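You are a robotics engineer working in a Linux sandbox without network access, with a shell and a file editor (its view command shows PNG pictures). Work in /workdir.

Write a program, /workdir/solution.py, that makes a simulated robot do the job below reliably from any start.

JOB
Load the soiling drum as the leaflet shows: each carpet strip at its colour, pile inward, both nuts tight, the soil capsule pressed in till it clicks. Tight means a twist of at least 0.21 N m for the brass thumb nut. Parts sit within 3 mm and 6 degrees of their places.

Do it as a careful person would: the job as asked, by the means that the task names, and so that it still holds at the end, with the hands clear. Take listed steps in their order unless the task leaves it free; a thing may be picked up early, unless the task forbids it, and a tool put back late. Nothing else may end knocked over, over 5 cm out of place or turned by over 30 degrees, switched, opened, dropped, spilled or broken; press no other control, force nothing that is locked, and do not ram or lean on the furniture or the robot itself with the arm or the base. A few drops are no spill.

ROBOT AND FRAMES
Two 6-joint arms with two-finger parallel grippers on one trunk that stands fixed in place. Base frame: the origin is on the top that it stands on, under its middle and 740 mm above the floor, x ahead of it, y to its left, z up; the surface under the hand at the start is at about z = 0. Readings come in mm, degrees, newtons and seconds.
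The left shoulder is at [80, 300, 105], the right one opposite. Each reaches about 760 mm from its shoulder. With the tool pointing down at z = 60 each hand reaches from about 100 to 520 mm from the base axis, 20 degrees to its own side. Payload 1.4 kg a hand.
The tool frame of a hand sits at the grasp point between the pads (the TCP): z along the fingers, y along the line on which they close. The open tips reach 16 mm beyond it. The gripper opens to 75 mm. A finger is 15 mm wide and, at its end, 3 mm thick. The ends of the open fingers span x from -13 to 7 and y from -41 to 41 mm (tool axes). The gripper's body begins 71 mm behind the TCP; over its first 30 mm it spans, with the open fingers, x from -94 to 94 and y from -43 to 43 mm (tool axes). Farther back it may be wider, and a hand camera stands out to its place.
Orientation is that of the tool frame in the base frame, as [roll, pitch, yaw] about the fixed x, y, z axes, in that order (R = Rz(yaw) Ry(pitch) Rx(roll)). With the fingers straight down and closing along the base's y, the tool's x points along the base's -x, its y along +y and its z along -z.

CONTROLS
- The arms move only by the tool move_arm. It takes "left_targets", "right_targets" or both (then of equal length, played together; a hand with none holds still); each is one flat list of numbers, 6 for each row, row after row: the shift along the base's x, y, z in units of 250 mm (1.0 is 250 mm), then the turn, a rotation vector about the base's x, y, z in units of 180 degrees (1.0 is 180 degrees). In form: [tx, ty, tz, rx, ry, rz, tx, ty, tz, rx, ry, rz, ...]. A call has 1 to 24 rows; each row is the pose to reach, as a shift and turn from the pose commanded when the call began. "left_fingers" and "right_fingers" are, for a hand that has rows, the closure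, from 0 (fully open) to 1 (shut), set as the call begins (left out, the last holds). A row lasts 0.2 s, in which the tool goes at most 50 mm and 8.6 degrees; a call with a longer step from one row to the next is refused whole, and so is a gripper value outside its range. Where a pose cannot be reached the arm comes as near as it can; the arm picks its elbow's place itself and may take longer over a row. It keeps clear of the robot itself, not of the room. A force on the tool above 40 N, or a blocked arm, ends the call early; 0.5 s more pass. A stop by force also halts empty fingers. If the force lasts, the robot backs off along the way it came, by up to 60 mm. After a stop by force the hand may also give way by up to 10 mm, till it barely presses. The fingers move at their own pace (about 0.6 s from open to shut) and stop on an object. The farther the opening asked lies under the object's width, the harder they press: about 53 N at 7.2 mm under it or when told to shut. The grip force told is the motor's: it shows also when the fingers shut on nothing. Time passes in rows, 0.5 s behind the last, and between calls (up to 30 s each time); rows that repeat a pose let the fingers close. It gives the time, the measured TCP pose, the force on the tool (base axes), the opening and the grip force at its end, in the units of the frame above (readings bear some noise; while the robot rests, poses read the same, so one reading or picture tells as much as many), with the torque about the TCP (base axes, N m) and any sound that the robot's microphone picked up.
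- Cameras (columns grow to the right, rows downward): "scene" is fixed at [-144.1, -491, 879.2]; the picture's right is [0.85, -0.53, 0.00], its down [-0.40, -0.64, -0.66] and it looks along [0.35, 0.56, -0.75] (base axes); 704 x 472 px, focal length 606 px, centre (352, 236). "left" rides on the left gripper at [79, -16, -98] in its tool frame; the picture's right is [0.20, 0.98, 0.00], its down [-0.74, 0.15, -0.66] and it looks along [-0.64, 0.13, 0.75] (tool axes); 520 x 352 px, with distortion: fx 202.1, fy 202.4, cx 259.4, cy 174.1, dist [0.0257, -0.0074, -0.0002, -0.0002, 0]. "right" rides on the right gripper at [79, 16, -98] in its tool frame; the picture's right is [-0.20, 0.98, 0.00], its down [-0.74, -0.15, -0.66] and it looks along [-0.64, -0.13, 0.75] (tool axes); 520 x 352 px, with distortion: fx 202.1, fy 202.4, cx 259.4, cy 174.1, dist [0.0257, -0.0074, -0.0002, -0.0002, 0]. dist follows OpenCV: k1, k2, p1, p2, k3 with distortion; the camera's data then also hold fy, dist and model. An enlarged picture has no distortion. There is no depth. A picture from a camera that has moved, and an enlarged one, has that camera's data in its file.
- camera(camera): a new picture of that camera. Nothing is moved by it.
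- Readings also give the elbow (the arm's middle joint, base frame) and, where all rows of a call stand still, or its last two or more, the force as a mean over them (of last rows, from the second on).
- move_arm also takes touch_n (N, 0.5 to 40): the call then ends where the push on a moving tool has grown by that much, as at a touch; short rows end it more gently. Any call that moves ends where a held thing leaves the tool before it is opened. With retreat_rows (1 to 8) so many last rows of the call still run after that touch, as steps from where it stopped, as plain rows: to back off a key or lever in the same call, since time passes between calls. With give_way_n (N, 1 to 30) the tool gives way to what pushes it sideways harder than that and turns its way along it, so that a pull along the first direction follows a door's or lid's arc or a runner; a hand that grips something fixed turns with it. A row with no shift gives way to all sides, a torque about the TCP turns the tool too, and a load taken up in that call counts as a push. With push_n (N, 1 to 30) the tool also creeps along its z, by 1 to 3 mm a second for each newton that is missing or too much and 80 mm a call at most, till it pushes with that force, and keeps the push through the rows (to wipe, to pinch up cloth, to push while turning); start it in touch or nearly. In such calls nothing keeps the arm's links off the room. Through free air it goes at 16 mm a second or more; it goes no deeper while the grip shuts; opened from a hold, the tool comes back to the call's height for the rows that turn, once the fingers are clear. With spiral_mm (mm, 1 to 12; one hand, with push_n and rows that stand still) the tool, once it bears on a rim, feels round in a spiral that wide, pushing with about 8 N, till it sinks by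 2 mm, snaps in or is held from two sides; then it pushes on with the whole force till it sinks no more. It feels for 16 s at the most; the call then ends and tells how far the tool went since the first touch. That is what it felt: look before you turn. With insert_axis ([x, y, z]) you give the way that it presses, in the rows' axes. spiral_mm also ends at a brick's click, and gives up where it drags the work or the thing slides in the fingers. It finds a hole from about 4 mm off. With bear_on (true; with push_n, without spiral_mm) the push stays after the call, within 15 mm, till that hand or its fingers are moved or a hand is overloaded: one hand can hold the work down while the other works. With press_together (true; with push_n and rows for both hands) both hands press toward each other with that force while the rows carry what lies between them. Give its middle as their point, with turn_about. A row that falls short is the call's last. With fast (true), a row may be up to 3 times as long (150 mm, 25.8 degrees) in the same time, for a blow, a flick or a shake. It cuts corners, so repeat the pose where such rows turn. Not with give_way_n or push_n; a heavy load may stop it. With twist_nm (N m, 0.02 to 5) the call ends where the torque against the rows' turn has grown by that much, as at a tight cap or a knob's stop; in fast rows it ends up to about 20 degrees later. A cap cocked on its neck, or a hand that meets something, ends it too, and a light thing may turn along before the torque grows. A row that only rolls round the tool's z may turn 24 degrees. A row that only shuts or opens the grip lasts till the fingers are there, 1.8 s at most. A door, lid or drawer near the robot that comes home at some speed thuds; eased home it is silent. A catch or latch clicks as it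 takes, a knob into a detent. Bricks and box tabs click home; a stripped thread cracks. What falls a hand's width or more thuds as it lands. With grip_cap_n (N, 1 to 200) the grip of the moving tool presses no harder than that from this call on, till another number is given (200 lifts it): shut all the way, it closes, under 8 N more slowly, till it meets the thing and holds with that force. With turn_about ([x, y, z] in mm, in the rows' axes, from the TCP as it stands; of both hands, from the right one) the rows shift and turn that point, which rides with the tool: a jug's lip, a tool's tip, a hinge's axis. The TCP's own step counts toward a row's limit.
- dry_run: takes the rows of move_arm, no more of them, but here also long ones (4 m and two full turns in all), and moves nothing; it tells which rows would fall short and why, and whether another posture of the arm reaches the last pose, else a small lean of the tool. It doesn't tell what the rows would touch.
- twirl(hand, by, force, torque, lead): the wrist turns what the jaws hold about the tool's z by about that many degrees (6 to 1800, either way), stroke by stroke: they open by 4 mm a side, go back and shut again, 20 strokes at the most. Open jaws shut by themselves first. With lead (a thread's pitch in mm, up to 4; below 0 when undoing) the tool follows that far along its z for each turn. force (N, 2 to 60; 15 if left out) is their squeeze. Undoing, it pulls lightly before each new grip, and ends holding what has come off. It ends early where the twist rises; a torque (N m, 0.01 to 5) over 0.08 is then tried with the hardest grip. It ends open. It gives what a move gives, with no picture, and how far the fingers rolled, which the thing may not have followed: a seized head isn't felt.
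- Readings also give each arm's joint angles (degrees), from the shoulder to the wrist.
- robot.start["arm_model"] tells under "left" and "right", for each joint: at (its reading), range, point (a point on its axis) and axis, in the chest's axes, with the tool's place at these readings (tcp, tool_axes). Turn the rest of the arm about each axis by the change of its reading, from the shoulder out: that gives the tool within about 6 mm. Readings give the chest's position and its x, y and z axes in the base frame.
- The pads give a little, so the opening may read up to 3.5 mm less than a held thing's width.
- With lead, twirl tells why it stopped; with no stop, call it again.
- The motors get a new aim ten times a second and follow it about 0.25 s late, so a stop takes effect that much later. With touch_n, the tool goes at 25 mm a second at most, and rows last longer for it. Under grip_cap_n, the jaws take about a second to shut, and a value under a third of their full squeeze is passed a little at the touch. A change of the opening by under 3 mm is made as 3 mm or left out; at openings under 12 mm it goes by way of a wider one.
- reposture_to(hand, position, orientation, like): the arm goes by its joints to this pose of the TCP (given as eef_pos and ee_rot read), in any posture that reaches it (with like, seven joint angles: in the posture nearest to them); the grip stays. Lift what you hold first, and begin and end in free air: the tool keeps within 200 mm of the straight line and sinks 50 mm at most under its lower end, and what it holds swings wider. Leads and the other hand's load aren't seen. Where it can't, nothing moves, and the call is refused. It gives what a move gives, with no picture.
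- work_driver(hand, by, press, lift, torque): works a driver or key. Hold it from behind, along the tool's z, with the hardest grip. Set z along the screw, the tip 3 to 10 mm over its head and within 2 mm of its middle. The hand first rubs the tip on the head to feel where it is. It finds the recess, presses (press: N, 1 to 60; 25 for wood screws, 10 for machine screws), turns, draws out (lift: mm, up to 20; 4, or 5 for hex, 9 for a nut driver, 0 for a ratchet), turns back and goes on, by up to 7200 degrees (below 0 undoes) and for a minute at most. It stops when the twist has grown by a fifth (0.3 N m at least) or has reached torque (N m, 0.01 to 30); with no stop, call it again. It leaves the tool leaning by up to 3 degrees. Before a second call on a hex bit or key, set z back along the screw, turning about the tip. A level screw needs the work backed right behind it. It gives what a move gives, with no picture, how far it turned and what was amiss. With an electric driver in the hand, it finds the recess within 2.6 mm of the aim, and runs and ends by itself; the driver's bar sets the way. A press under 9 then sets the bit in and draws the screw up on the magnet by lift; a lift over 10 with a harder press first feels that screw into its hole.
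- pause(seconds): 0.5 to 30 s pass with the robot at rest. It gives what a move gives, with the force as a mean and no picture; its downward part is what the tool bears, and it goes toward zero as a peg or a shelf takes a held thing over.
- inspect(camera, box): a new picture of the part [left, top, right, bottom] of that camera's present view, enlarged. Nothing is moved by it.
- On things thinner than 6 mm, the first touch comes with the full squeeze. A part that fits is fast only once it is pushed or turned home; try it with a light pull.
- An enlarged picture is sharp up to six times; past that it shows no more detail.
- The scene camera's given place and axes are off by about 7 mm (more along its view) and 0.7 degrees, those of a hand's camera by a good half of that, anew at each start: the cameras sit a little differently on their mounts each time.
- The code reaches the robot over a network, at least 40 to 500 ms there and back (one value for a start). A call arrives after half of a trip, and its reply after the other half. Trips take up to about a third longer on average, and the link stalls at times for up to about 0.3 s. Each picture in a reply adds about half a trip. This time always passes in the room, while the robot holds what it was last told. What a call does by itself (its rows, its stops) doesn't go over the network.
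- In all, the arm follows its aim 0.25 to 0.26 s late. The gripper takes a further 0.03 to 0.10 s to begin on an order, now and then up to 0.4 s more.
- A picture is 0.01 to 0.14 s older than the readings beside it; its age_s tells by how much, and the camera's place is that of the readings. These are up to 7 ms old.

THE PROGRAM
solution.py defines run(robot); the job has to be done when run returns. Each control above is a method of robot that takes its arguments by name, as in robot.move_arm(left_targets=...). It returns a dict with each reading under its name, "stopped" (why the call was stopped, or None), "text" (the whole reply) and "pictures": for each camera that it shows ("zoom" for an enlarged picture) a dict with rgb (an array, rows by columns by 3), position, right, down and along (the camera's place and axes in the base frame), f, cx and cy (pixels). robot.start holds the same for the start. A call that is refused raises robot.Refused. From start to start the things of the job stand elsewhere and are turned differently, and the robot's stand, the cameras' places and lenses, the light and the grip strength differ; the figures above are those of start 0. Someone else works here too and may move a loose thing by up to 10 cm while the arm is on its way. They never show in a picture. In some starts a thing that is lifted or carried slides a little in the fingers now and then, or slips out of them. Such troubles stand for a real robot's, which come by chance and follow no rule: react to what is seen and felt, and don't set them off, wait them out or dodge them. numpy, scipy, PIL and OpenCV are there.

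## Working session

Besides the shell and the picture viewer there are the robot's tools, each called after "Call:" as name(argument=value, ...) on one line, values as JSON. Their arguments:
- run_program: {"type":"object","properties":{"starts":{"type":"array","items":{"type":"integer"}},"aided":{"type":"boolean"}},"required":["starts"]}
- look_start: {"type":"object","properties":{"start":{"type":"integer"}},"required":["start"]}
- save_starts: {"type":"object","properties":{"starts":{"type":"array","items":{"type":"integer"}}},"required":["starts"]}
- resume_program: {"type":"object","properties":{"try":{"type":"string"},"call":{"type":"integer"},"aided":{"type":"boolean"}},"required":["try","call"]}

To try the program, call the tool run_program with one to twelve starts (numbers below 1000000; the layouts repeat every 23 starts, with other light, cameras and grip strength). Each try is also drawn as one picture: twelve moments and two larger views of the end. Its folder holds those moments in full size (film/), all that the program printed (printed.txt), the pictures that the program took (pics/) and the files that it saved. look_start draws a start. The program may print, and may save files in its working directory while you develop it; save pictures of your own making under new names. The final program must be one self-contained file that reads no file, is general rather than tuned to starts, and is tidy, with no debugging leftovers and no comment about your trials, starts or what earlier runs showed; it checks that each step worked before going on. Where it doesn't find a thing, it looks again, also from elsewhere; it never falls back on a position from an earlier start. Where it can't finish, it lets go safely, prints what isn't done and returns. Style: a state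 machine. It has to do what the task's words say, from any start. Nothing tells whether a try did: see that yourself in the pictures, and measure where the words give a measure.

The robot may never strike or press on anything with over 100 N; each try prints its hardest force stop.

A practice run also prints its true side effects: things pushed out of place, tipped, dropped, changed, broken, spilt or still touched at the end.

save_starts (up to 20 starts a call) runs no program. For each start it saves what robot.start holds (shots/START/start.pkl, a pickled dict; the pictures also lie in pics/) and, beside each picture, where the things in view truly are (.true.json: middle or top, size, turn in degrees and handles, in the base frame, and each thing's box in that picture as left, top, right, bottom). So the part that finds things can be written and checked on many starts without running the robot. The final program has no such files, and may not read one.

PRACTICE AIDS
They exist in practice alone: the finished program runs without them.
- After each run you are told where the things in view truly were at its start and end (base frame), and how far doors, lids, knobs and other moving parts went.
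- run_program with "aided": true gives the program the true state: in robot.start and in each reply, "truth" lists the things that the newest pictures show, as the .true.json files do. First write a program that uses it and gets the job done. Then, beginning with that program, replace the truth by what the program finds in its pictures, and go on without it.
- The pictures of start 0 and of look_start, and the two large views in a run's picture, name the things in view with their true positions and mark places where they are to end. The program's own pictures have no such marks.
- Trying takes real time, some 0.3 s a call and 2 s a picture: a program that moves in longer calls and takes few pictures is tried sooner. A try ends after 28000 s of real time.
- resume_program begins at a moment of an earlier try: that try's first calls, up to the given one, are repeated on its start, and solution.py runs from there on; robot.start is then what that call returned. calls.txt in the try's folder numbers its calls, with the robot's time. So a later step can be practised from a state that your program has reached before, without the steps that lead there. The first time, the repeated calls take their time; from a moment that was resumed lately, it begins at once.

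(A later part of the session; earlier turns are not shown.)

```bash
cd /workdir && cat src/40_arm.py
```

```text
# ---------------------------------------------------------------- arms

JOINTS = [0, 1, 3, 4, 5, 6]
FULL_OPENING = 75.0
FINGERTIP = 16.0
SAFE_Z = 160.0


def rodrigues(axis, angles):
    """Rotations about one axis, one for each angle."""
    K = np.cross(np.eye(3), axis)
    a = np.radians(angles)[:, None, None]
    return np.eye(3) + np.sin(a) * K + (1 - np.cos(a)) * (K @ K)


class Chain:
    """An arm's kinematics as the robot tells them."""

    def __init__(self, model, chest):
        self.home = np.array(model["at"])[JOINTS]
        self.limits = np.array(model["range"])[JOINTS]
        self.points = np.array(model["point"])[JOINTS] + chest
        self.axes = unit(np.array(model["axis"])[JOINTS])
        self.tool = pose(np.array(model["tcp"]) + chest, turn_of(np.array(model["tool_axes"]).T))

    def forward(self, q):
        """Tool poses and Jacobians for rows of joint angles."""
        T = np.tile(np.eye(4), (len(q), 1, 1))
        axes, points = [], []
        for i, (axis, point) in enumerate(zip(self.axes, self.points)):
            axes.append(T[:, :3, :3] @ axis)
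            points.append(T[:, :3, :3] @ point + T[:, :3, 3])
            link = np.tile(np.eye(4), (len(q), 1, 1))
            link[:, :3, :3] = rodrigues(axis, q[:, i] - self.home[i])
            link[:, :3, 3] = point - link[:, :3, :3] @ point
            T = T @ link
        T = T @ self.tool
        axes, points = np.stack(axes, 2), np.stack(points, 2)
        return T, np.concatenate([np.radians(np.cross(axes, T[:, :3, 3:] - points, axis=1)), axes], 1)

    def solve(self, target, q, forward=None):
        """Joint angles for a pose, searched from q, or None."""
        for _ in range(30):
            T, J = (a[0] for a in (forward or self.forward)(q[None]))
            error = gap(T, target)
            if np.abs(error).max() < 0.01:
                return q
            step = np.linalg.solve(J.T @ J + 1e-3 * np.eye(6), J.T @ error)
            q = q + step * min(1, 25 / np.abs(step).max())
        return None


class Arm:
    """One arm. Its poses are true ones: the readings corrected by what its camera has seen."""

    # Spread of the error terms: joint offsets, stand, tool offset, camera turn, sag and play.
    SPREAD = np.r_[[2.0] * 6, [15.0] * 3, [1.2] * 3, [1.2] * 3, [0.5] * 3, [0.3] * 4, [0.15] * 6]

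    def __init__(self, rig, side):
        self.rig, self.side = rig, side
        start = rig.reply
        self.chain = Chain(start["arm_model"][side], np.array(start["chest position"]))
        self.root = self.chain.points[0] * (1, 1, 0)
        self.terms = np.zeros(len(self.SPREAD))
        self.sightings = []
        self.fix = np.eye(4)
        self.play = np.zeros(6)
        self.q = self.chain.home
        self.update()
        self.optics = start["pictures"][side]
        self.mount = inv(self.reading) @ View(self.optics).T

    # ---- readings and the error model

    def update(self):
        reply = self.rig.reply
        turn = Rotation.from_euler("xyz", reply[self.side + "_ee_rot"], degrees=True)
        self.reading = pose(reply[self.side + "_eef_pos"], turn.as_rotvec(degrees=True))
        q = np.array(reply[self.side + "_joint angles"])[JOINTS]
        refined = self.chain.solve(self.reading, q)
        q = q if refined is None else refined
        self.play = np.clip(self.play + (q - self.q) / 0.15, -1, 1)
        self.q = q
        self.width = reply[self.side + "_width"]
        self.force = np.array(reply[self.side + "_wrist_force"])

    def model(self, q, play=0.0, terms=None):
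        """True tool poses, and Jacobians, for rows of joint readings."""
        terms = self.terms if terms is None else terms
        J = self.chain.forward(q)[1]
        sag = J[:, 2] * np.r_[0, terms[18:22], 0]
        T = self.chain.forward(q + terms[:6] + sag + terms[22:] * play)[0]
        stand = pose(self.root + terms[6:9], terms[9:12]) @ pose(-self.root)
        return stand @ T @ pose(terms[12:15]), J

    def lens(self, terms=None):
        """The camera's pose in the tool frame."""
        turn = (self.terms if terms is None else terms)[15:18]
        return pose((6, 0, 5), turn) @ pose((-6, 0, -5)) @ self.mount

    @property
    def foot(self):
        return self.root + self.terms[6:9] * (1, 1, 0)

    @property
    def tool(self):
        return self.fix @ self.model(self.q[None], self.play)[0][0]

    @property
    def camera(self):
        return self.tool @ self.lens()

    def sighted(self, camera, learn):
        """Take the camera's true pose, as found from the drum, for this posture."""
        if learn and all(np.abs(self.q - q).max() > 3 for q, _, _ in self.sightings):
            self.sightings.append((self.q, self.play, camera))
            self.calibrate()
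        self.fix = camera @ inv(self.model(self.q[None], self.play)[0][0] @ self.lens())

    def calibrate(self):
        q, play, cameras = (np.array(a) for a in zip(*self.sightings))
        focus = inv(self.mount) @ at(z=50)

        def misfit(terms):
            off = inv(cameras @ focus) @ self.model(q, play, terms)[0] @ self.lens(terms) @ focus
            turn = Rotation.from_matrix(off[:, :3, :3]).as_rotvec(degrees=True)
            error = np.c_[off[:, :3, 3] / 0.4, turn / 0.2]
            return np.r_[(error / (1 + (error / 4) ** 2) ** 0.25).ravel(), terms / self.SPREAD]

        self.terms = least_squares(misfit, self.terms, x_scale=self.SPREAD, max_nfev=8).x

    # ---- planning

    def joints_for(self, target, margin=2.5, near=None):
        """The joint readings at which the tool truly has this pose, or None."""
        if near is None:
            near = self.chain.home.copy()
            azimuth = bearing(target[:3, 3] - self.foot)
            near[0] += azimuth * self.chain.axes[0, 2]
            near[5] += wrap(bearing(-target[:3, 0]) - azimuth) * np.sign(self.chain.axes[5, 2])
        q = self.chain.solve(inv(self.fix) @ target, near, self.model)
        low, high = self.chain.limits.T
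        return q if q is not None and (q > low + margin).all() and (q < high - margin).all() else None

    def reaches(self, *targets, margin=2.5):
        return all(self.joints_for(T, margin) is not None for T in targets)

    def azimuth(self, point):
        return bearing(np.asarray(point) - self.foot)

    def leaned(self, point, yaw, lean):
        """The pose at point with the fingers down, turned by yaw, leaning away from the shoulder."""
        return pose(point, -lean * heading(self.azimuth(point) + 90)) @ rz(yaw) @ FINGERS_DOWN

    def station(self, inward, radius, z, lean):
        """A pose at this radius from the foot, swung toward the other arm by inward."""
        yaw = -inward * np.sign(self.foot[1])
        return self.leaned(self.foot + radius * heading(yaw) + UP * z, yaw, lean)

    def eased(self, T, pivot=None, margin=3.0):
        """T with as little extra lean, about the pivot, as the wrist needs."""
        pivot = T[:3, 3] if pivot is None else pivot
        for lean in [*range(8), *range(8, 61, 3)]:
            leaning = pose(pivot, -lean * heading(self.azimuth(pivot) + 90)) @ pose(-pivot) @ T
            if self.reaches(leaning, margin=margin):
                return leaning
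        raise Trouble("a place is out of the %s arm's reach" % self.side)

    def raised(self, T, z):
        return self.eased(at(z=z - T[2, 3]) @ T)

    def drawn_in(self, radius):
        """The tool's pose, brought in to this distance from the foot."""
        out = (self.tool[:3, 3] - self.foot) * (1, 1, 0)
        return self.eased(pose(unit(out) * min(0, radius - norm(out))) @ self.tool)

    def comes_down_to(self, T):
        """Whether the tool can come straight down to this pose, keeping its lean for the last part."""
        if not self.reaches(T, at(z=18) @ T, margin=3):
            return False
        try:
            return all(tilt_of(self.raised(T, z)) < 60 for z in (T[2, 3] + 55, SAFE_Z + 10))
        except Trouble:
            return False

    def keeps_clear(self, T):
        """Whether the robot lets this arm come near its own body as far as this pose needs, and a little more."""
        goals = [self.joints_for(P, 0.0) for P in (self.raised(T, SAFE_Z), at(z=20) @ T, T)]
        if any(q is None for q in goals):
            return False
        path = list(self.chain.forward(np.vstack([np.linspace(self.q, goals[0], 5), goals[1:]]))[0])
        path += [at(x, y, -5) @ path[-1] for x, y in grid((-4, 4), (-4, 4))]
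        text = self.rig.ask("dry_run", **self.targets([gap(self.reading, P) for P in path[1:]]))["text"]
        short = re.search(r"short: row ([\d, ]+)", text)
        return short is None or max(map(int, re.findall(r"\d+", short[1]))) < 5

    # ---- moving

    def targets(self, rows):
        return {self.side + "_targets": (np.asarray(rows, float) / ([250.0] * 3 + [180.0] * 3)).ravel().tolist()}

    def send(self, rows, **options):
        """Play rows of shifts and turns, counted from the present command."""
        return self.rig.call("move_arm", **self.targets(rows), **options)

    def push(self, step):
        """Move the command on by this step, wherever the hand is held up. True if nothing stopped the arm."""
        shares = np.linspace(0, 1, int(norm(step) / 20) + 3)[1:]
        return not self.send([np.r_[step * share, 0, 0, 0] for share in [*shares, 1]])["stopped"]

    def follow(self, joints, **options):
        """Pass through these joint readings. True if nothing stopped the arm."""
        path = self.chain.forward(np.array(joints))[0]
        origin = self.chain.forward(self.q[None])[0][0]
        for first in range(0, len(path), 23):
            part = path[first:first + 23]
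            if self.send([gap(origin, T) for T in [*part, part[-1]]], **options)["stopped"]:
                return False
            origin = part[-1]
        return True

    def travel(self, *targets, stride=38.0):
        """Swing by the joints through these poses."""
        joints, q = [], self.q
        for target in targets:
            goal = self.joints_for(target, 0.0)
            if goal is None:
                raise Trouble("a pose is out of the %s arm's reach" % self.side)
            fine = np.linspace(q, goal, 41)
            path = self.chain.forward(fine)[0]
            steps = np.array([gap(a, b) for a, b in zip(path, path[1:])])
            pace = np.maximum(norm(steps[:, :3], axis=1) / stride, norm(steps[:, 3:], axis=1) / 7.5).max()
            joints += list(np.linspace(q, goal, int(pace * 40) + 2)[1:])
            q = goal
        far = norm(gap(self.tool, targets[-1])[:3]) > 100
        if not self.follow(joints) or norm(gap(self.tool, targets[-1])[:3]) > 30:
            raise Trouble("the %s arm was stopped on its way" % self.side)
        if far:
            self.fix = np.eye(4)

    def glide(self, target, stride=15.0, **options):
        """Go to a pose in a straight line. True if nothing stopped the arm."""
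        now = self.fix @ self.model(self.q[None])[0][0]
        step = gap(self.tool, target)
        count = int(max(norm(step[:3]) / stride, norm(step[3:]) / 5)) + 1
        joints = [self.q]
        for i in range(1, count + 1):
            joints.append(self.joints_for(nudged(now, step * i / count), -1.0, joints[-1]))
            if joints[-1] is None:
                raise Trouble("a line is out of the %s arm's reach" % self.side)
        return self.follow(joints[1:], **options)

    def settle(self, target, within=1.0, tries=4):
        """Glide to a pose and take out what friction leaves, by the readings."""
        for i in range(tries):
            error = gap(self.tool, target)
            if norm(error[:3]) < within and norm(error[3:]) < 0.6 * within:
                break
            if not self.glide(nudged(self.tool, error * (0.75 if i else 1.0))):
                raise Trouble("the %s hand met something" % self.side)

    def lower(self, target, stride=5.0, touch=8.0):
        """Go down to a pose, ready to meet something. Returns how far the hand stays above it."""
        for attempt in range(4):
            before = self.tool[2, 3]
            # The joints' friction can pass for a touch, but then the hand gets further at the next attempt.
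            if self.glide(target, stride, touch_n=touch) or (attempt and before - self.tool[2, 3] < 2):
                break
            if self.tool[2, 3] - target[2, 3] < 2:
                break
        return self.tool[2, 3] - target[2, 3]

    def lift(self, height):
        """Go straight up, leaning only as far as the wrist needs."""
        try:
            self.glide(self.eased(at(z=height) @ self.tool, margin=0.5), 20)
        except Trouble:
            self.push(UP * height)

    def rise(self, z=SAFE_Z):
        """Go straight up to at least this height."""
        for _ in range(3):
            if self.tool[2, 3] < z - 7:
                self.lift(z - self.tool[2, 3])

    def stir(self, radius, press):
        """Bear down by press and circle ever wider, so that what is held finds its hole."""
        rows = [np.r_[radius * (0.35 + 0.65 * k / 21) * heading(48 * k) - UP * press, 0, 0, 0] for k in range(22)]
        self.send(rows + [(0, 0, -press, 0, 0, 0)] * 2)

    def shift(self, step, **options):
        return self.glide(nudged(self.tool, np.r_[step, 0, 0, 0]), **options)

    def roll(self, angle, stride=22.0, **options):
        """Turn about the tool's z, clockwise seen from behind. Returns how far the hand turned."""
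        count, before = int(abs(angle) / stride) + 1, self.reading
        steps = [*range(1, count + 1), count]
        self.send([np.r_[0, 0, 0, before[:3, 2] * angle * i / count] for i in steps], **options)
        return wrap(bearing((inv(before) @ self.reading)[:3, 0]) - angle / 2) + angle / 2

    def grip(self, opening, force=200.0):
        closure = float(np.clip(1 - opening / FULL_OPENING, 0, 1))
        self.send(np.zeros((5, 6)), grip_cap_n=force, **{self.side + "_fingers": closure})
        return self.width

    # ---- looking

    def look(self, points=None, most=4.0):
        """A picture of the hand's camera, enlarged round these points if there are any."""
        plain = View(self.optics, self.camera)
        if points is not None:
            pixels = np.clip(plain.project(points), 0, plain.size)
            low, high = pixels.min(0), pixels.max(0)
            zoom = min(most, (plain.size / (high - low + 1)).min())
            if zoom > 1.2:
                half = plain.size / zoom / 2
                middle = np.clip((low + high) / 2, half, plain.size - half)
                box = np.round(np.r_[middle - half, middle + half]).astype(int).tolist()
                return View(self.rig.ask("inspect", camera=self.side, box=box)["pictures"]["zoom"], plain.T)
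        return View(self.rig.ask("camera", camera=self.side)["pictures"][self.side], plain.T)

    def find_fingers(self):
        """Measure where the camera sits from the outline of the fingertips. True if they were seen."""
        sights = []
        for opening in (20, FULL_OPENING):
            shape = finger_shape(self.grip(opening))
            view = self.look(apply(self.tool, grid((6,), (-60, 60), (-25, 20))))
            view.T = self.mount
            sights.append((view, shape))
        start = search(*sights[0], around(np.eye(4), 1.5, 9, 9, 9), 1.5)
        fit = Fit(sights, np.eye(4), (5, 5, 5, 0.5, 0.5, 0.5), (3, 2, 1, 0.5, 0.3), start)
        dbg('fingers', self.side, P6(fit.T), fit.share)
        if fit.share > 0.7:
            self.mount = inv(fit.T) @ self.mount
        return fit.share > 0.7


class Rig:
    """The robot: its calls and its arms."""

    def __init__(self, robot):
        self.robot = robot
        self.reply = robot.start
        self.left, self.right = Arm(self, "left"), Arm(self, "right")

    def ask(self, name, **arguments):
        try:
            return getattr(self.robot, name)(**arguments)
        except self.robot.Refused as refusal:
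            raise Trouble("%s was refused: %s" % (name, refusal))

    def call(self, name, **arguments):
        self.reply = self.ask(name, **arguments)
        self.left.update()
        self.right.update()
        return self.reply
```

```bash
cd /workdir && cat src/50_bench.py src/52_strip.py src/60_job.py
```

```text
# ---------------------------------------------------------------- the bench

# Viewpoints: swing toward the other arm, radius, height, lean.
SCANS = [(45, 180, 190, 16), (5, 180, 190, 16), (80, 180, 190, 16), (-35, 180, 190, 16),
         (60, 140, 150, 5), (10, 140, 150, 5), (-35, 260, 200, 22), (20, 280, 200, 22), (60, 280, 200, 22)]
PARKED = (-20, 180, 200, 20)

# Postures over the drum that calibrate an arm: roll, distance short of the middle, height, lean.
POSTURES = {"left": [(0, 20, 190, 12), (-70, 0, 180, 10), (30, -50, 165, 8), (80, 0, 175, 8), (0, 80, 160, 10)],
            "right": [(0, 110, 180, 20), (-50, 40, 160, 22), (50, 40, 160, 22), (0, 30, 160, 24)]}


# Corners of a finger in the tool frame: x, its thickness there, z.
GRIPPER = [(6, 4, 16), (-8, 4, 16), (6, 13, -24), (-36, 13, -26), (-62, 16, -39), (6, 20, -60), (-94, 20, -65)]


class Bench(Rig):
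    """The robot with what it knows of the drum."""

    def __init__(self, robot):
        super().__init__(robot)
        self.drum = None
        self.rack = None
        self.landmarks = {"drum": (np.eye(4), drum_shape)}

    def shape(self, eye):
        """The drum's outline with that of the parts that sit on it."""
        return np.vstack([placed(T, shape(apply(inv(T), eye))) for T, shape in self.landmarks.values()])

    def park(self, arm):
        arm.rise()
        target = arm.eased(arm.station(*PARKED))
        if norm(gap(arm.tool, target)[:3]) > 40:
            arm.travel(target)

    def other(self, arm):
        return self.right if arm is self.left else self.left

    def take_over(self, arm):
        """Get the other arm out of this one's way."""
        self.park(self.other(arm))

    def clearance(self, arm, T, opening):
        """How far the gripper at T stays from the drum, the rack, the mast and the arms' feet."""
        points = [(x, way * (opening / 2 + thick), z) for way in (-1, 1) for x, thick, z in GRIPPER]
        points = apply(T, np.vstack([points, arm.mount[:3, 3] + grid((-14, 14), (-14, 14), (-14, 14))]))
        mast = np.mean([a.foot - a.root for a in (self.left, self.right)], 0)
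        posts = [(self.drum[:3, 3], FLANGE_R + 2, 135), (mast, 55, 60), (mast, 30, 400),
                 (arm.foot, 60, 170), (self.other(arm).foot, 85, 400)]
        posts += [(apply(self.rack @ place, (0, 0, 0)), 45, 35) for places in RACK.values() for place in places]
        return min(np.maximum(norm(points[:, :2] - middle[:2], axis=1) - radius, points[:, 2] - top).min()
                   for middle, radius, top in posts)

    def scan(self, arm, toward=None):
        """Pictures from one viewpoint after another, beginning with those that face this point."""
        stations = [arm.eased(arm.station(*station)) for station in SCANS]
        if toward is not None:
            stations.sort(key=lambda T: norm(apply(T, (0, 0, 250))[:2] - toward[:2]))
        arm.rise()
        for station in stations:
            arm.travel(station)
            yield arm.look()

    def find_fingers(self, arm):
        for inward in (60, 20, 85):
            arm.travel(arm.station(inward, 170, 150, 5))
            if arm.find_fingers():
                return self.park(arm)
        raise Trouble("the %s fingers are not seen clearly" % arm.side)

    def spot_drum(self, arm, view):
        """Correct the arm's pose roughly by the drum's marks. True if they are in this view."""
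        T = find_drum(view)
        if T is None:
            return False
        dbg('found', arm.side, P6(T))
        if self.drum is None:
            self.drum = at(z=-T[2, 3]) @ upright(T)
        T = max((T @ rz(a) for a in (0, 120, 240)), key=lambda T: T[:3, 0] @ self.drum[:3, 0])
        arm.sighted(self.drum @ inv(T) @ view.T, False)
        return True

    def find_drum(self):
        if not any(self.spot_drum(self.left, view) for view in self.scan(self.left)):
            raise Trouble("the drum is not found")

    def sight_drum(self, arm, learn=False):
        """Look at the drum and correct the arm's pose by it. Returns the view."""
        for wide in (False, True):
            view = arm.look(apply(self.drum, spokes(12) * (FLANGE_R + (40 if wide else 10)) + UP * FLANGE_Z))
            start = self.drum
            if wide:
                start = search(view, self.shape, around(self.drum, 4, 40, 40, 20, span(4, 4)), 4)
            fit = Fit([(view, self.shape)], self.drum, (20, 20, 20, 4, 4, 4), (6, 3, 1.5, 0.8, 0.5), start)
            off = norm(gap(self.drum @ at(z=FLANGE_Z), fit.T @ at(z=FLANGE_Z)))
            dbg('drum', arm.side, gap(self.drum, fit.T), fit.hits, round(fit.share, 2), round(fit.doubt((0, 0, 78)), 2))
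            if fit.hits > 70 and fit.share > (0.33 if off < 3.5 else 0.5):
                view.T = self.drum @ inv(fit.T) @ view.T
                arm.sighted(view.T, learn)
                return view
        raise Trouble("the drum is not seen clearly")

    def overview(self, roll=0):
        """Look down into the drum with the left hand. Returns the view."""
        arm, middle = self.left, self.drum[:3, 3]
        self.take_over(arm)
        arm.rise()
        yaw = arm.azimuth(middle) + roll
        arm.travel(arm.eased(arm.leaned(middle + 25 * heading(yaw) + UP * SAFE_Z, yaw, 0)))
        return self.sight_drum(arm)

    def watch(self):
        """Look at the drum with the left hand from aside, clear of the right hand's way. Returns the view."""
        arm, middle = self.left, self.drum[:3, 3]
        yaw = arm.azimuth(middle) - 25
        target = arm.eased(pinch(middle - 130 * heading(yaw) + UP * 240, yaw, 30, 0))
        if norm(gap(arm.tool, target)[:3]) > 15:
            arm.rise()
            arm.travel(target)
            arm.grip(FULL_OPENING)
        return self.sight_drum(arm)

    def calibrate(self, arm):
        middle = self.drum[:3, 3]
        azimuth = arm.azimuth(middle)
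        views = []
        for roll, back, z, lean in POSTURES[arm.side]:
            arm.travel(arm.eased(arm.leaned(middle - back * heading(azimuth) + UP * z, azimuth + roll, lean)))
            if not views:
                self.spot_drum(arm, arm.look())
            views.append(self.sight_drum(arm, True))
        dbg(arm.terms)
        return views

    def find_studs(self, views):
        """The marks repeat after a third of a turn; the studs tell which way the drum stands."""
        fits = [Fit([(view, studs_shape) for view in views], self.drum @ rz(a), [0.3] * 6, (1.5, 1))
                for a in (0, 120, 240)]
        dbg('studs', [fit.hits for fit in fits])
        self.drum = self.drum @ rz(120 * np.argmax([fit.hits for fit in fits]))

    def find_rack(self):
        for view in self.scan(self.left):
            rack = find_rack(view)
            if rack is not None:
                self.rack = upright(rack)
                return
        raise Trouble("the strips are not found")
# ---------------------------------------------------------------- the parts

def pinch(point, yaw, lean, depth=12.0):
    """The tool pose that pinches this point, heading yaw, the fingers leaning forward."""
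    return pose(point) @ rz(yaw) @ ry(-lean) @ FINGERS_DOWN @ at(z=-depth)


class Part:
    """Something to be found, picked up, put in its place and checked."""

    name = ""
    widths = (0, 0)
    stands_alone = False
    cramped = False
    carry_z = SAFE_Z + 15

    def __init__(self, bench, arm):
        self.bench, self.arm = bench, arm
        self.lying = None
        self.held = None
        self.picked_at = None

    @property
    def carried(self):
        return self.arm.tool @ self.held

    def in_hand(self):
        return self.held is not None and self.widths[0] < self.arm.width < self.widths[1]

    def slid(self, reach, turn):
        """Poses that the part may have after sliding between the pads."""
        pads = self.arm.tool @ at(z=10)
        return around(pads, 1.5, reach, 1.5, reach, pitches=span(turn, 2)) @ inv(pads) @ self.carried

    def take(self, grasp, force=200.0):
        """Come down on the part with this grasp, given in its own frame, and shut the fingers."""
        arm, target = self.arm, self.lying @ grasp
        arm.settle(at(z=16) @ target, 1.5, 2)
        if all(arm.lower(target) > 5 for _ in range(2)):
            raise Trouble("the fingers met something")
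        arm.settle(target, 1.2, 2)
        arm.grip(0, force)
        dbg('take', self.name, arm.width, gap(target, arm.tool))
        self.held = inv(grasp)
        if not self.in_hand():
            raise Trouble("the grip missed")
        self.picked_at = arm.tool

    def insert(self, mouth, depth, hover=4.0):
        """Bring the part's foot from over the height mouth to depth below it. True if it went in."""
        arm = self.arm
        arm.glide(self.over(mouth + hover + 4))
        for radius in (0.0, 3.0, 4.5):
            arm.settle(self.over(mouth + hover), 0.6, 3)
            dbg('aim', gap(self.over(mouth + hover), arm.tool))
            if radius:
                arm.stir(radius, hover + 2.5)
                dbg('stirred', gap(self.over(mouth), arm.tool), arm.force)
            if arm.lower(self.over(mouth - depth), 3, 6) < depth / 2:
                return True
            dbg('held up', gap(self.over(mouth), arm.tool), arm.force)
        arm.lift(depth + 5)
        return False

    def mend(self):
        """Set the part right if it sits nearly in its place. True if that was tried."""
        return False

    def secure(self):
        """Make the part fast in its place."""

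    def let_go(self, spread=8.0):
        self.held = None
        if self.arm.width < self.widths[1]:
            self.arm.grip(self.arm.width + spread)

    def put_back(self):
        """Set the part down where it was taken."""
        arm = self.arm
        arm.rise(self.carry_z)
        arm.travel(arm.raised(self.picked_at, self.carry_z))
        arm.glide(arm.eased(at(z=45) @ self.picked_at))
        arm.lower(self.picked_at)
        self.let_go()
        self.picked_at = None
        arm.lift(40)


class Strip(Part):
    widths = (7.5, 12.5)
    carry_z = 222.0
    LEAN = 15.0

    def __init__(self, bench, colour, index):
        super().__init__(bench, bench.left)
        self.name = "%s strip %d" % (colour, index + 1)
        self.colour, self.index = colour, index
        azimuth = self.arm.azimuth(bench.drum[:3, 3])
        slots = [bench.drum @ rz(a + 60 * (colour == "red")) @ at(SLOT_R, 0, FLOOR_Z + STRIP_LENGTH) @ rz(180)
                 for a in (0, 120, 240)]
        self.slot = sorted(slots, key=lambda T: -T[:3, 1] @ heading(azimuth))[index]
        way = np.sign(self.slot[:3, 1] @ heading(azimuth))
        self.grasp = pinch((4, 0, -8), 90 * way, self.LEAN)

    def find(self):
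        bench, arm = self.bench, self.arm
        bench.take_over(arm)
        if bench.rack is None:
            bench.find_rack()
        places = sorted((bench.rack @ T for T in RACK[self.colour]), key=lambda T: -norm(T[:3, 3] - arm.foot))
        guess = places[self.index]
        azimuth = arm.azimuth(guess[:3, 3])
        for turn in (0, 25, -25):
            yaw = azimuth + wrap(bearing(guess[:3, 0]) - azimuth, 180) + turn
            arm.travel(arm.eased(pinch(guess[:3, 3] + UP * 62, yaw, 10)))
            if turn == 0:
                arm.grip(32)
            view = arm.look(apply(guess, grid((-20, 20), (-45, 45), (-40, 10))))
            start = search(view, strip_face_shape, around(guess, 1.5, 9, 12, 0, span(4, 4)), 1.5)
            fit = Fit([(view, strip_face_shape)], guess, (5, 5, 0.5, 1, 1.5, 3), (2, 1, 0.6), start)
            dbg('strip', P6(inv(guess) @ fit.T), fit.share, pile_colour(view, fit.T))
            if fit.share > 0.6 and pile_colour(view, fit.T) == self.colour:
                self.lying = upright(fit.T)
                return
        raise Trouble("it is not in the rack")

    def pick(self):
        arm = self.arm
        arm.travel(arm.eased(at(z=40) @ self.lying @ self.grasp))
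        self.take(self.grasp)
        arm.lift(40)

    def over(self, z):
        """The tool pose that has the strip's foot at the height z over its slot."""
        strip = self.slot @ at(z=z - FLOOR_Z)
        return self.arm.eased(strip @ inv(self.held), apply(strip, -UP * STRIP_LENGTH), 1.5)

    def measure(self):
        """See how the strip sits in the fingers."""
        arm, guess = self.arm, self.arm.tool @ inv(self.grasp)
        view = arm.look(apply(self.carried, grid((-10, 20), (-33, 33), (-94, 5)))).tints(0.4)
        poses = around(self.carried, 1.5, 0, 6, 9, rolls=span(12, 1), pitches=span(2, 1))
        start = search(view, strip_edge_shape, poses, 1.0)
        fit = Fit([(view, strip_edge_shape)], guess, (0.5, 2, 3, 4, 1.5, 0.5), (2, 1, 0.5), start, 4)
        dbg('held', P6(inv(guess) @ fit.T), apply(inv(guess) @ fit.T, (0, 0, -86)), round(fit.share, 2), arm.width)
        if fit.share > 0.45:
            self.held = inv(arm.tool) @ fit.T

    def place(self):
        arm = self.arm
        arm.rise(185)
        arm.travel(arm.raised(arm.tool, self.carry_z), self.over(STUD_TOP + 10))
        for _ in range(3):
            arm.glide(self.over(GUIDE_Z + 16))
            self.bench.sight_drum(arm, True)
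            self.measure()
            if self.insert(GUIDE_Z, 8):
                break
        else:
            raise Trouble("it does not enter its slot")
        tip_over_foot = apply(inv(self.held), UP * FINGERTIP)[2] + STRIP_LENGTH
        for z in (45, max(FLOOR_Z + 1.5, COLLAR_Z + 0.5 - tip_over_foot)):
            lag = arm.lower(self.over(z))
            dbg('down', z, lag, arm.force)
            if lag > 12:
                raise Trouble("it sticks in its slot")
        self.let_go()
        arm.lift(45)

    def check(self):
        arm = self.arm
        if norm(gap(arm.tool, self.slot)[:2]) > 40:
            arm.rise()
            arm.travel(arm.eased(at(z=50) @ self.slot @ self.grasp))
            arm.grip(32)
        self.bench.sight_drum(arm)
        view = arm.look(apply(self.slot, grid((-15, 20), (-35, 35), (-10, 10))))
        fit = Fit([(view.tints(), strip_top_shape)], self.slot, (0.7, 0.7, 4, 0.3, 0.3, 0.5), (3, 1.5, 0.8), contrast=4)
        off = inv(self.slot) @ fit.T
        dbg('check', P6(off), fit.share, pile_colour(view, fit.T))
        arm.rise()
        return fit.share > 0.5 and norm(off[:3, 3]) < 4
# ---------------------------------------------------------------- the state machine

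class Job:
    """Each state is a method that does its step and names the next state."""

    TRIES = 7

    def __init__(self, robot):
        self.bench = Bench(robot)
        self.parts = None
        self.failures = 0
        self.state = "wake"

    @property
    def part(self):
        return self.parts[0]

    def note(self, trouble):
        print("%s, %s: %s" % (self.part.name if self.parts else "bench", self.state, trouble))
        self.failures += 1

    def step(self):
        snap(self, self.state)
        dbg('==', self.state, self.part.name if self.parts else '')
        try:
            self.state = getattr(self, self.state)()
        except Trouble as trouble:
            self.note(trouble)
            self.state = "end" if self.state == "stop" else "recover" if self.failures < self.TRIES else "stop"

    def wake(self):
        bench = self.bench
        for arm in (bench.left, bench.right):
            bench.park(arm)
        for arm in (bench.left, bench.right):
            bench.find_fingers(arm)
        return "survey"

    def survey(self):
        bench = self.bench
        bench.find_drum()
        bench.find_studs(bench.calibrate(bench.left))
        bench.take_over(bench.right)
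        bench.calibrate(bench.right)
        self.parts = [Strip(bench, colour, i) for colour in ("cream", "red") for i in range(3)]
        self.parts += [Tumbler(bench, bench.left, bench.right), Ring(bench, bench.left), Lid(bench, bench.right), Nut(bench)]
        self.parts += [Nut(bench, self.parts[-1]), Capsule(bench)]
        return "find"

    def find(self):
        self.part.find()
        return "draw_out" if self.part.cramped else "pick"

    def draw_out(self):
        self.part.draw_out()
        self.failures += 1
        return "find"

    def pick(self):
        self.part.pick()
        return "place"

    def place(self):
        self.part.place()
        return "check"

    def check(self):
        if self.part.check():
            return "secure"
        self.note("it is not in its place")
        return "mend" if self.failures < self.TRIES else "stop"

    def mend(self):
        return "check" if self.part.mend() else "find"

    def secure(self):
        self.part.secure()
        self.parts.pop(0)
        self.failures = 0
        return "find" if self.parts else "stop"

    def recover(self):
        """Get clear, and go on from where the part now is."""
        if self.parts is None:
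            return "wake"
        part = self.part
        self.bench.call("pause", seconds=0.5)
        if not part.in_hand():
            part.let_go()
        part.arm.lift(30)
        if part.in_hand() and part.stands_alone and (part.cramped or self.failures % 2 == 0):
            part.put_back()
            return "find"
        return "place" if part.in_hand() else "find" if part.picked_at is None else "check"

    def stop(self):
        if self.parts is None:
            print("Not done: the whole job")
        elif self.parts:
            print("Not done:", ", ".join(part.name for part in self.parts))
            if self.part.in_hand():
                self.part.put_back()
            self.part.let_go()
        for arm in (self.bench.left, self.bench.right):
            self.bench.park(arm)
        return "end"


def run(robot):
    job = Job(robot)
    while job.state != "end":
        job.step()
```

```bash
cd /workdir && cat src/54_loose.py
```

```text
class LoosePart(Part):
    """A part that lies anywhere on the top, and may be moved while the hand is on its way."""

    stands_alone = True
    shape = None
    size = 0.0
    level = 0.0
    turn = 0
    spread = (5, 5, 1.2, 0.5, 0.5, 5)
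    opening = FULL_OPENING
    force = 200.0

    def __init__(self, bench, *arms):
        super().__init__(bench, arms[0])
        self.arms = arms
        self.tried = []
        self.grasp = None

    def spots(self, view):
        """Places in this view where the part may be."""
        raise NotImplementedError

    def grasps(self):
        """Arms and tool poses that grip the part where it lies, the better ones first."""
        raise NotImplementedError

    def rough_grasps(self):
        """Those that will do to draw the part out of a cramped place."""
        return ()

    def extent(self, T, margin):
        return apply(T, grid(*[(-self.size - margin, self.size + margin)] * 2, (0,)))

    def fit(self, view, guess, reach, turn):
        """The part's pose, if it lies within this reach and turn of the guess."""
        step, yaws = max(1.5, reach / 12), span(turn, 8)
        guess = at(z=self.level - guess[2, 3]) @ guess
        start = search(view, self.shape, around(guess, step, reach, reach, 2 * (self.spread[2] // 2), yaws), step)
        fit = Fit([(view, self.shape)], start, self.spread, (3.5, 2.2, 1.5, 1, 0.7))
        dbg('fit', self.name, P6(fit.T), P6(inv(guess) @ fit.T)[:3], fit.hits, round(fit.share, 2))
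        return fit.T if fit.share > 0.42 and fit.hits > 24 else None

    def spot_in(self, arm, view):
        """The part's pose, if it is at one of the likely places of this view."""
        seen = [self.bench.drum[:3, 3]]
        for spot in self.spots(view):
            if len(seen) < 5 and norm(spot[:2] - seen[0][:2]) > FLANGE_R and norm(np.array(seen) - spot, axis=1).min() > 12:
                seen.append(spot)
                guess = at(spot[0], spot[1], self.level)
                found = self.fit(arm.look(self.extent(guess, 30)), guess, 20, self.turn)
                if found is not None:
                    return found
        return None

    def find(self):
        self.picked_at = None
        for arm in dict.fromkeys([*self.arms, self.bench.left, self.bench.right]):
            self.bench.take_over(arm)
            arm.rise()
            arm.grip(FULL_OPENING)
            for view in self.bench.scan(arm, None if self.lying is None else self.lying[:3, 3]):
                found = self.spot_in(arm, view)
                if found is not None:
                    self.lying = upright(found)
                    return self.choose_grasp()
        raise Trouble("it is not found")

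    def best_of(self, grasps):
        """The first untried grasp with room enough round it, else the one with the most."""
        best, room = None, 0.0
        for arm, T in grasps:
            clearance = min(12.0, self.bench.clearance(arm, T, self.opening))
            fresh = all(other is not arm or norm(gap(T, tried)) > 5 for other, tried in self.tried)
            if fresh and clearance > room and arm.comes_down_to(T):
                self.bench.take_over(arm)
                if arm.keeps_clear(T):
                    best, room = (arm, T), clearance
        return best

    def choose_grasp(self):
        best = self.best_of(self.grasps())
        self.cramped = best is None
        best = best or self.best_of(self.rough_grasps())
        self.tried = [] if best is None else self.tried + [best]
        if best is None:
            raise Trouble("it cannot be gripped where it lies")
        self.arm, self.grasp = best[0], inv(self.lying) @ best[1]
        dbg('grasp', self.arm.side, self.cramped, P6(best[1])[:3], bearing(-best[1][:3, 0]), tilt_of(best[1]))

    def pick(self):
        arm = self.arm
        self.bench.take_over(arm)
        arm.rise()
        arm.travel(arm.raised(self.lying @ self.grasp, SAFE_Z))
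        arm.grip(self.opening)
        for height, reach in ((55, 30), (25, 8)):
            arm.travel(arm.eased(at(z=height) @ self.lying @ self.grasp), stride=20)
            found = self.fit(arm.look(self.extent(self.lying, reach + 8)), self.lying, reach, 0)
            if found is None:
                raise Trouble("it is no longer where it was")
            self.lying = found
        self.take(self.grasp, self.force)
        arm.lift(18)

    def free_place(self):
        """A bare place with room round it, which both arms reach, as a pose for the tool that grips the part."""
        bench, arm, grasp = self.bench, self.arm, self.lying @ self.grasp
        middle = (bench.left.foot + bench.right.foot) / 2
        keep_off = [(bench.drum[:3, 3], FLANGE_R + 90), (middle, 110), (bench.left.foot, 175), (bench.right.foot, 175)]
        points = [middle + (x, y, 0) for x, y in grid(np.arange(60, 200, 20), span(220, 20))]
        points = [p for p in points if all(norm((p - q)[:2]) > room for q, room in keep_off)]
        points.sort(key=lambda p: norm(p - self.lying[:3, 3]))
        for view in bench.scan(arm, points[0]):
            for point in (p for p in points if norm(p - view.eye) < 400 and is_bare(view, p * (1, 1, 0), 48)):
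                turn = arm.azimuth(point) - bearing(-grasp[:3, 0])
                T = at(*point[:2]) @ rz(turn) @ at(*-self.lying[:2, 3]) @ grasp
                if arm.comes_down_to(T) and arm.keeps_clear(T):
                    return T
        raise Trouble("there is no free place to draw it to")

    def draw_out(self):
        place = self.free_place()
        dbg('place', P6(place)[:3])
        self.pick()
        self.picked_at = place
        self.put_back()
        self.lying = upright(place @ inv(self.grasp))


def middles(patches):
    return [patch.mean(0) for patch in sorted(patches, key=len, reverse=True)]


class Tumbler(LoosePart):
    name = "tumbler"
    widths = (34, 48)
    shape = staticmethod(tumbler_shape)
    size = 30.0
    turn = 56
    opening = 62.0
    LEAN = 23.0
    LOWEST_HAND_Z = 51.0

    def spots(self, view):
        return middles(blobs(view, merged(colour_mask(view, "yellow", 0.5), 9), TUMBLER_Z, 750, 3500))

    def across(self, yaw, lean):
        """The grasp across the upper balls at this heading in the tumbler's frame."""
        middle = 7.25 * np.cos(np.radians(3 * (yaw - 60))) * heading(yaw) + UP * BALLS[0, 2]
        return self.lying @ pinch(middle, yaw, lean, 12.5)

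    def grasps(self):
        for lean in (self.LEAN, self.LEAN + 5, self.LEAN - 5):
            for arm in self.arms:
                for yaw in (60, 180, 300):
                    yield arm, self.across(yaw, lean)

    def rough_grasps(self):
        for lean, askew, yaw in grid((0, 12, 24, 34), (0, 30, 10, -10, 20, -20), range(0, 360, 60)):
            for arm in self.arms:
                yield arm, self.across(yaw + askew, lean)

    def measure(self):
        """See how the tumbler sits in the fingers."""
        view = self.arm.look(apply(self.carried, grid((-35, 35), (-35, 35), (0, 40))))
        start = search(view, tumbler_shape, around(self.carried, 1.5, 3, 3, 3, (0,), span(8, 4), span(8, 4)), 1.5)
        fit = Fit([(view, tumbler_shape)], self.carried, (2, 2, 2, 6, 6, 4), (3, 2, 1, 0.7), start)
        dbg('held', P6(inv(self.carried) @ fit.T), round(fit.share, 2), fit.doubt(), self.arm.width)
        if fit.share > 0.5:
            self.held = inv(self.arm.tool) @ fit.T

    def over(self, z):
        """The tool pose that has the tumbler on the drum's axis with its lowest point at the height z."""
        arm, drum = self.arm, self.bench.drum
        # The leaflet shows the balls in line with these headings, at which the camera also misses the studs.
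        yaw = min((75, 195, 315), key=lambda a: abs(wrap(bearing(drum[:3, 0]) + a - arm.azimuth(drum[:3, 3]))))
        askew = wrap(bearing((pinch((0, 0, 0), 0, self.LEAN) @ self.held)[:3, 0]) - 60, 120)
        tool = pinch((0, 0, 0), yaw - np.clip(askew, -8, 8), self.LEAN, 0)
        foot, balls = (tool @ self.held)[:3, 3], apply(tool @ self.held, BALLS)
        return arm.eased(drum @ at(-foot[0], -foot[1], z + BALL_R - balls[:, 2].min()) @ tool, apply(drum, UP * z))

    def place(self):
        arm = self.arm
        arm.rise(self.carry_z)
        arm.travel(self.over(STUD_TOP + 15))
        arm.glide(self.over(STUD_TOP - 15))
        self.bench.sight_drum(arm)
        self.measure()
        arm.settle(self.over(FLANGE_Z), 1.5, 2)
        arm.lower(self.over(FLOOR_Z + 16))
        with contextlib.suppress(Trouble):
            self.bench.sight_drum(arm)
        # The fingers would bear on the strips if the hand went any lower.
        drop = max(2.5, self.LOWEST_HAND_Z - self.over(FLOOR_Z)[2, 3])
        arm.settle(self.over(FLOOR_Z + drop), 0.7, 5)
        dbg('lag', arm.force, P6(inv(self.bench.drum) @ self.carried), drop, arm.tool[2, 3])
        if arm.tool[2, 3] > self.over(FLOOR_Z + 14)[2, 3]:
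            raise Trouble("it does not go down into the drum")
        self.let_go(4.5)
        arm.lift(50)

    def check(self):
        self.bench.overview()
        floor = self.bench.drum @ at(z=FLOOR_Z)
        view = self.bench.left.look(self.extent(floor, 20)).tints(0.4)
        start = search(view, tumbler_shape, around(floor, 2, 18, 18, 0, span(self.turn, 8)), 2)
        fit = Fit([(view, tumbler_shape)], start, (5, 5, 0.5, 0.5, 0.5, 5), (3, 2, 2), contrast=4)
        dbg('check', P6(inv(floor) @ fit.T), fit.hits, round(fit.share, 2))
        return fit.share > 0.42


class Ring(LoosePart):
    name = "seal ring"
    widths = (5, 12.5)
    shape = staticmethod(ring_shape)
    size = RING_OUTER
    spread = (5, 5, 6, 2, 2, 0.1)
    opening = 34.0
    seen = None

    def spots(self, view):
        """The centres of circles through the orange patches."""
        found = []
        for patch in sorted(blobs(view, colour_mask(view, "orange", 0.6), 8, 900, 15000), key=len, reverse=True):
            xy = patch[:, :2]
            x, y, rest = np.linalg.lstsq(np.c_[2 * xy, np.ones(len(xy))], (xy ** 2).sum(1), rcond=None)[0]
            if 55 ** 2 < rest + x * x + y * y < 95 ** 2:
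                found.append(np.array([x, y, 0]))
        return found

    def grasps(self):
        """By the wall, with the ring to the left of the fingers."""
        middle = self.lying[:3, 3]
        for lean, roll in grid((0, 10, 20, 30), (-55, -70, -40, -85, -25, -10, 10, 30)):
            yaw = self.arm.azimuth(middle) + roll
            yield self.arm, pinch(middle + (RING_INNER + RING_OUTER) / 2 * heading(yaw - 90) + UP * 8, yaw, lean)

    def measure(self):
        arm = self.arm
        view = arm.look()
        start = search(view, ring_shape, around(self.carried, 1.5, 4, 4, 6, (0,), span(4, 2), span(4, 2)), 1.5)
        fit = Fit([(view, ring_shape)], self.carried, (3, 3, 3, 3, 3, 0.1), (3, 2, 1, 0.7), start)
        dbg('held', P6(inv(self.carried) @ fit.T), round(fit.share, 2), fit.doubt(), arm.width)
        if fit.share > 0.4:
            self.held = inv(arm.tool) @ fit.T

    def over(self, z):
        """The tool pose that has the ring round the drum's axis at the height z."""
        drum = self.bench.drum
        side = min((0, 180), key=lambda a: norm(apply(drum, 70 * heading(a)) - self.arm.foot))
        ring = drum @ at(z=z) @ rz(side - bearing(inv(self.held)[:3, 3]))
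        return self.arm.eased(ring @ inv(self.held), ring[:3, 3], 1.5)

    def place(self):
        arm = self.arm
        arm.rise(self.carry_z)
        arm.travel(arm.drawn_in(270), self.over(STUD_TOP + 18))
        self.bench.sight_drum(arm)
        self.measure()
        arm.settle(self.over(STUD_TOP + 8))
        arm.settle(self.over(97))
        self.bench.sight_drum(arm)
        self.measure()
        arm.settle(self.over(COLLAR_Z + 5), 0.6, 3)
        dbg('aim', P6(inv(self.bench.drum) @ self.carried))
        arm.lower(self.over(FLANGE_Z), 3, 6)
        arm.stir(2.0, 1.5)
        dbg('lag', P6(inv(self.bench.drum) @ self.carried), arm.force)
        self.let_go(6)
        self.bench.landmarks["drum"] = np.eye(4), ringed_drum_shape
        self.bench.landmarks.update({way: (at(0, way * STUD_R), stud_shape) for way in (-1, 1)})
        arm.lift(45)

    def check(self):
        view = self.bench.watch()
        seat = self.bench.drum @ at(z=FLANGE_Z)
        start = search(view, ring_shape, around(seat, 1.5, 12, 12, 3), 1.5)
        fit = Fit([(view, ring_shape)], seat, (6, 6, 3, 3, 3, 0.1), (3, 1.5, 0.8), start)
        off = inv(seat) @ fit.T
        dbg('check', P6(off), fit.share)
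        self.seen = fit.T if fit.share > 0.4 else None
        return self.seen is not None and norm(off[:2, 3]) < 2.3 and tilt_of(off) < 1.1

    def mend(self):
        """A ring that rides on the collar stands out on its low side. Push that in, clear of the studs."""
        if self.seen is None:
            return False
        arm, drum = self.arm, self.bench.drum
        off = inv(drum) @ self.seen
        sides = [*range(-60, 61, 5), *range(120, 241, 5)]
        outward = drum[:3, :3] @ max(map(heading, sides), key=lambda side: side @ (off[:3, 3] + 200 * off[:3, 2]))
        yaw = arm.azimuth(drum[:3, 3]) + wrap(bearing(outward) + 90 - arm.azimuth(drum[:3, 3]), 180)

        def tips(radius, z):
            point = drum[:3, 3] + outward * radius + UP * z
            return arm.eased(pinch(point, yaw, 0, FINGERTIP), point)

        clear = RING_OUTER + norm(off[:2, 3]) + 13
        arm.travel(tips(clear, SAFE_Z))
        arm.grip(0, 20.0)
        arm.settle(tips(clear, FLANGE_Z + 7), 1.5, 2)
        arm.glide(tips(RING_OUTER + 1, FLANGE_Z + 7), 3)
        arm.glide(tips(clear, FLANGE_Z + 12))
        arm.rise()
        return True

    def secure(self):
        self.bench.landmarks["ring"] = at(*(inv(self.bench.drum) @ self.seen)[:2, 3], FLANGE_Z), ring_rim_shape


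class Lid(LoosePart):
    name = "lid"
    widths = (30, 39)
    shape = staticmethod(lid_shape)
    size = 85.0
    turn = 90
    opening = 56.0
    LEAN = 25.0

    def spots(self, view):
        return middles(blobs(view, dark_mask(view), KNOB_TOP / 2, 650, 2200))

    def fit(self, view, guess, reach, turn):
        knob = search(view, knob_shape, around(guess, 1.5, reach, reach), 1.5)
        knob = Fit([(view, knob_shape)], knob, (5, 5, 1, 0.3, 0.3, 0.1), (3, 2, 1))
        if knob.share < 0.6:
            return None
        start = search(view, holes_shape, around(knob.T, 1.5, 3, 3, 0, span(max(turn, 4), 1)), 1.0)
        fit = Fit([(view, lid_shape)], start, (5, 5, 2, 0.7, 0.7, 3), (3, 2, 1, 0.7), contrast=5)
        dbg('fit', self.name, P6(fit.T), P6(inv(guess) @ fit.T)[:3], fit.hits, round(fit.share, 2), knob.share)
        return upright(fit.T) if fit.share > 0.5 else None

    def grasps(self):
        """By the knob, turned so that the arm reaches the drum and the camera sees both holes there."""
        drum = self.bench.drum
        toward = wrap(self.arm.azimuth(drum[:3, 3]) - bearing(drum[:3, 0]), 180)
        for roll, turn in grid((20, 10, 0, 30), (0, 180)):
            yield self.arm, self.lying @ pinch(UP * (KNOB_TOP - 11), toward - roll * np.sign(toward) + turn, self.LEAN)

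    def measure(self, eye):
        """See from the camera of the arm eye where the held lid is."""
        guess = self.carried
        view = eye.look(apply(guess, spokes(12) * (LID_R + 8) + UP * LID_TOP))
        holes = holes_shape if eye is self.arm else near_hole_shape
        start = search(view, lid_body_shape, around(guess, 1.5, 6, 6, 7.5, (0,), span(3, 1.5), span(3, 1.5)), 1.5)
        body = Fit([(view, lid_body_shape)], guess, (3, 3, 3, 3, 3, 0.01), (2, 1, 0.6), start, 5)
        start = search(view, holes, around(body.T, 0.75, y=1.5, yaws=span(6, 0.4)), 0.75)
        fit = Fit([(view, lid_body_shape), (view, holes)], guess, (2, 2, 2, 3, 3, 3), (1.2, 0.8, 0.6), start, 5)
        dbg('held', eye.side, P6(inv(guess) @ fit.T), round(fit.share, 2), np.round([fit.doubt((0, 86, 0)), fit.doubt((0, -86, 0))], 2), self.arm.width)
        dbg('   at', P6(inv(self.bench.drum) @ fit.T))
        if fit.share < 0.35:
            raise Trouble("it is not seen in the hand")
        self.held = inv(self.arm.tool) @ fit.T

    def seat(self, lid):
        """The lid's place nearest to this pose."""
        return max((self.bench.drum @ rz(a) for a in (0, 180)), key=lambda T: T[:3, 0] @ lid[:3, 0])

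    def holes(self):
        """The mouths of the held lid's holes, measured from the tops of their studs."""
        ends = grid((0,), (-STUD_R, STUD_R), (0,))
        return apply(inv(self.seat(self.carried)) @ self.carried, ends) - ends - UP * STUD_TOP

    def over(self, z):
        """The tool pose that has the lid's holes over the studs, its foot at the height z."""
        drum = self.bench.drum
        lids = [drum @ at(z=z) @ rz(a) for a in (0, 180)]
        lid = min(lids, key=lambda T: (T @ inv(self.held))[:3, 0] @ heading(self.arm.azimuth(drum[:3, 3])))
        return self.arm.eased(lid @ inv(self.held), lid[:3, 3], 1.5)

    def thread(self, eye):
        """Line the holes up just over the studs and set them on. True if both studs went in."""
        arm = self.arm
        arm.glide(self.over(STUD_TOP + 9))
        for _ in range(4):
            arm.settle(self.over(STUD_TOP + 5), 0.6, 2)
            self.measure(eye)
            dbg('holes', self.holes().ravel())
            if norm(self.holes()[:, :2], axis=1).max() < 1.0:
                break
        arm.shift(-UP * (self.holes()[:, 2].mean() + 5), stride=3)
        for radius in (0.0, 3.0, 4.5):
            if radius:
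                arm.stir(radius, 1.5)
            self.measure(eye)
            dbg('lag', arm.force, self.holes().ravel())
            if self.holes()[:, 2].max() < -2.2:
                return True
        arm.lift(20)
        self.measure(eye)
        return False

    def place(self):
        arm, eye = self.arm, self.bench.left
        if self.carried[2, 3] < LID_Z:
            self.measure(arm)
        self.bench.watch()
        arm.rise(self.carry_z)
        arm.travel(self.over(STUD_TOP + 18))
        self.measure(eye)
        if not any(self.thread(eye) for _ in range(3)):
            raise Trouble("it does not go over the studs")
        lag = arm.lower(self.over(LID_Z - 2), 4)
        dbg('lag', lag, arm.force, self.holes().ravel())
        if lag > 12:
            raise Trouble("it sticks on the studs")
        self.let_go(14)
        arm.lift(30)

    def check(self):
        self.bench.park(self.arm)
        view = self.bench.watch()
        seat = self.bench.drum @ at(z=LID_Z)
        fit = Fit([(view, lid_body_shape)], seat, (3, 3, 5, 3, 3, 1), (5, 3, 1.5, 0.8), contrast=5)
        off = inv(seat) @ fit.T
        dbg('check', P6(off), fit.share)
        self.lying = fit.T
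        return fit.share > 0.5 and norm(off[:3, 3]) < 2.5 and tilt_of(off) < 1.5

    def secure(self):
        self.bench.landmarks["lid"] = at(*(inv(self.bench.drum) @ self.lying)[:2, 3], LID_Z), lid_body_shape
```

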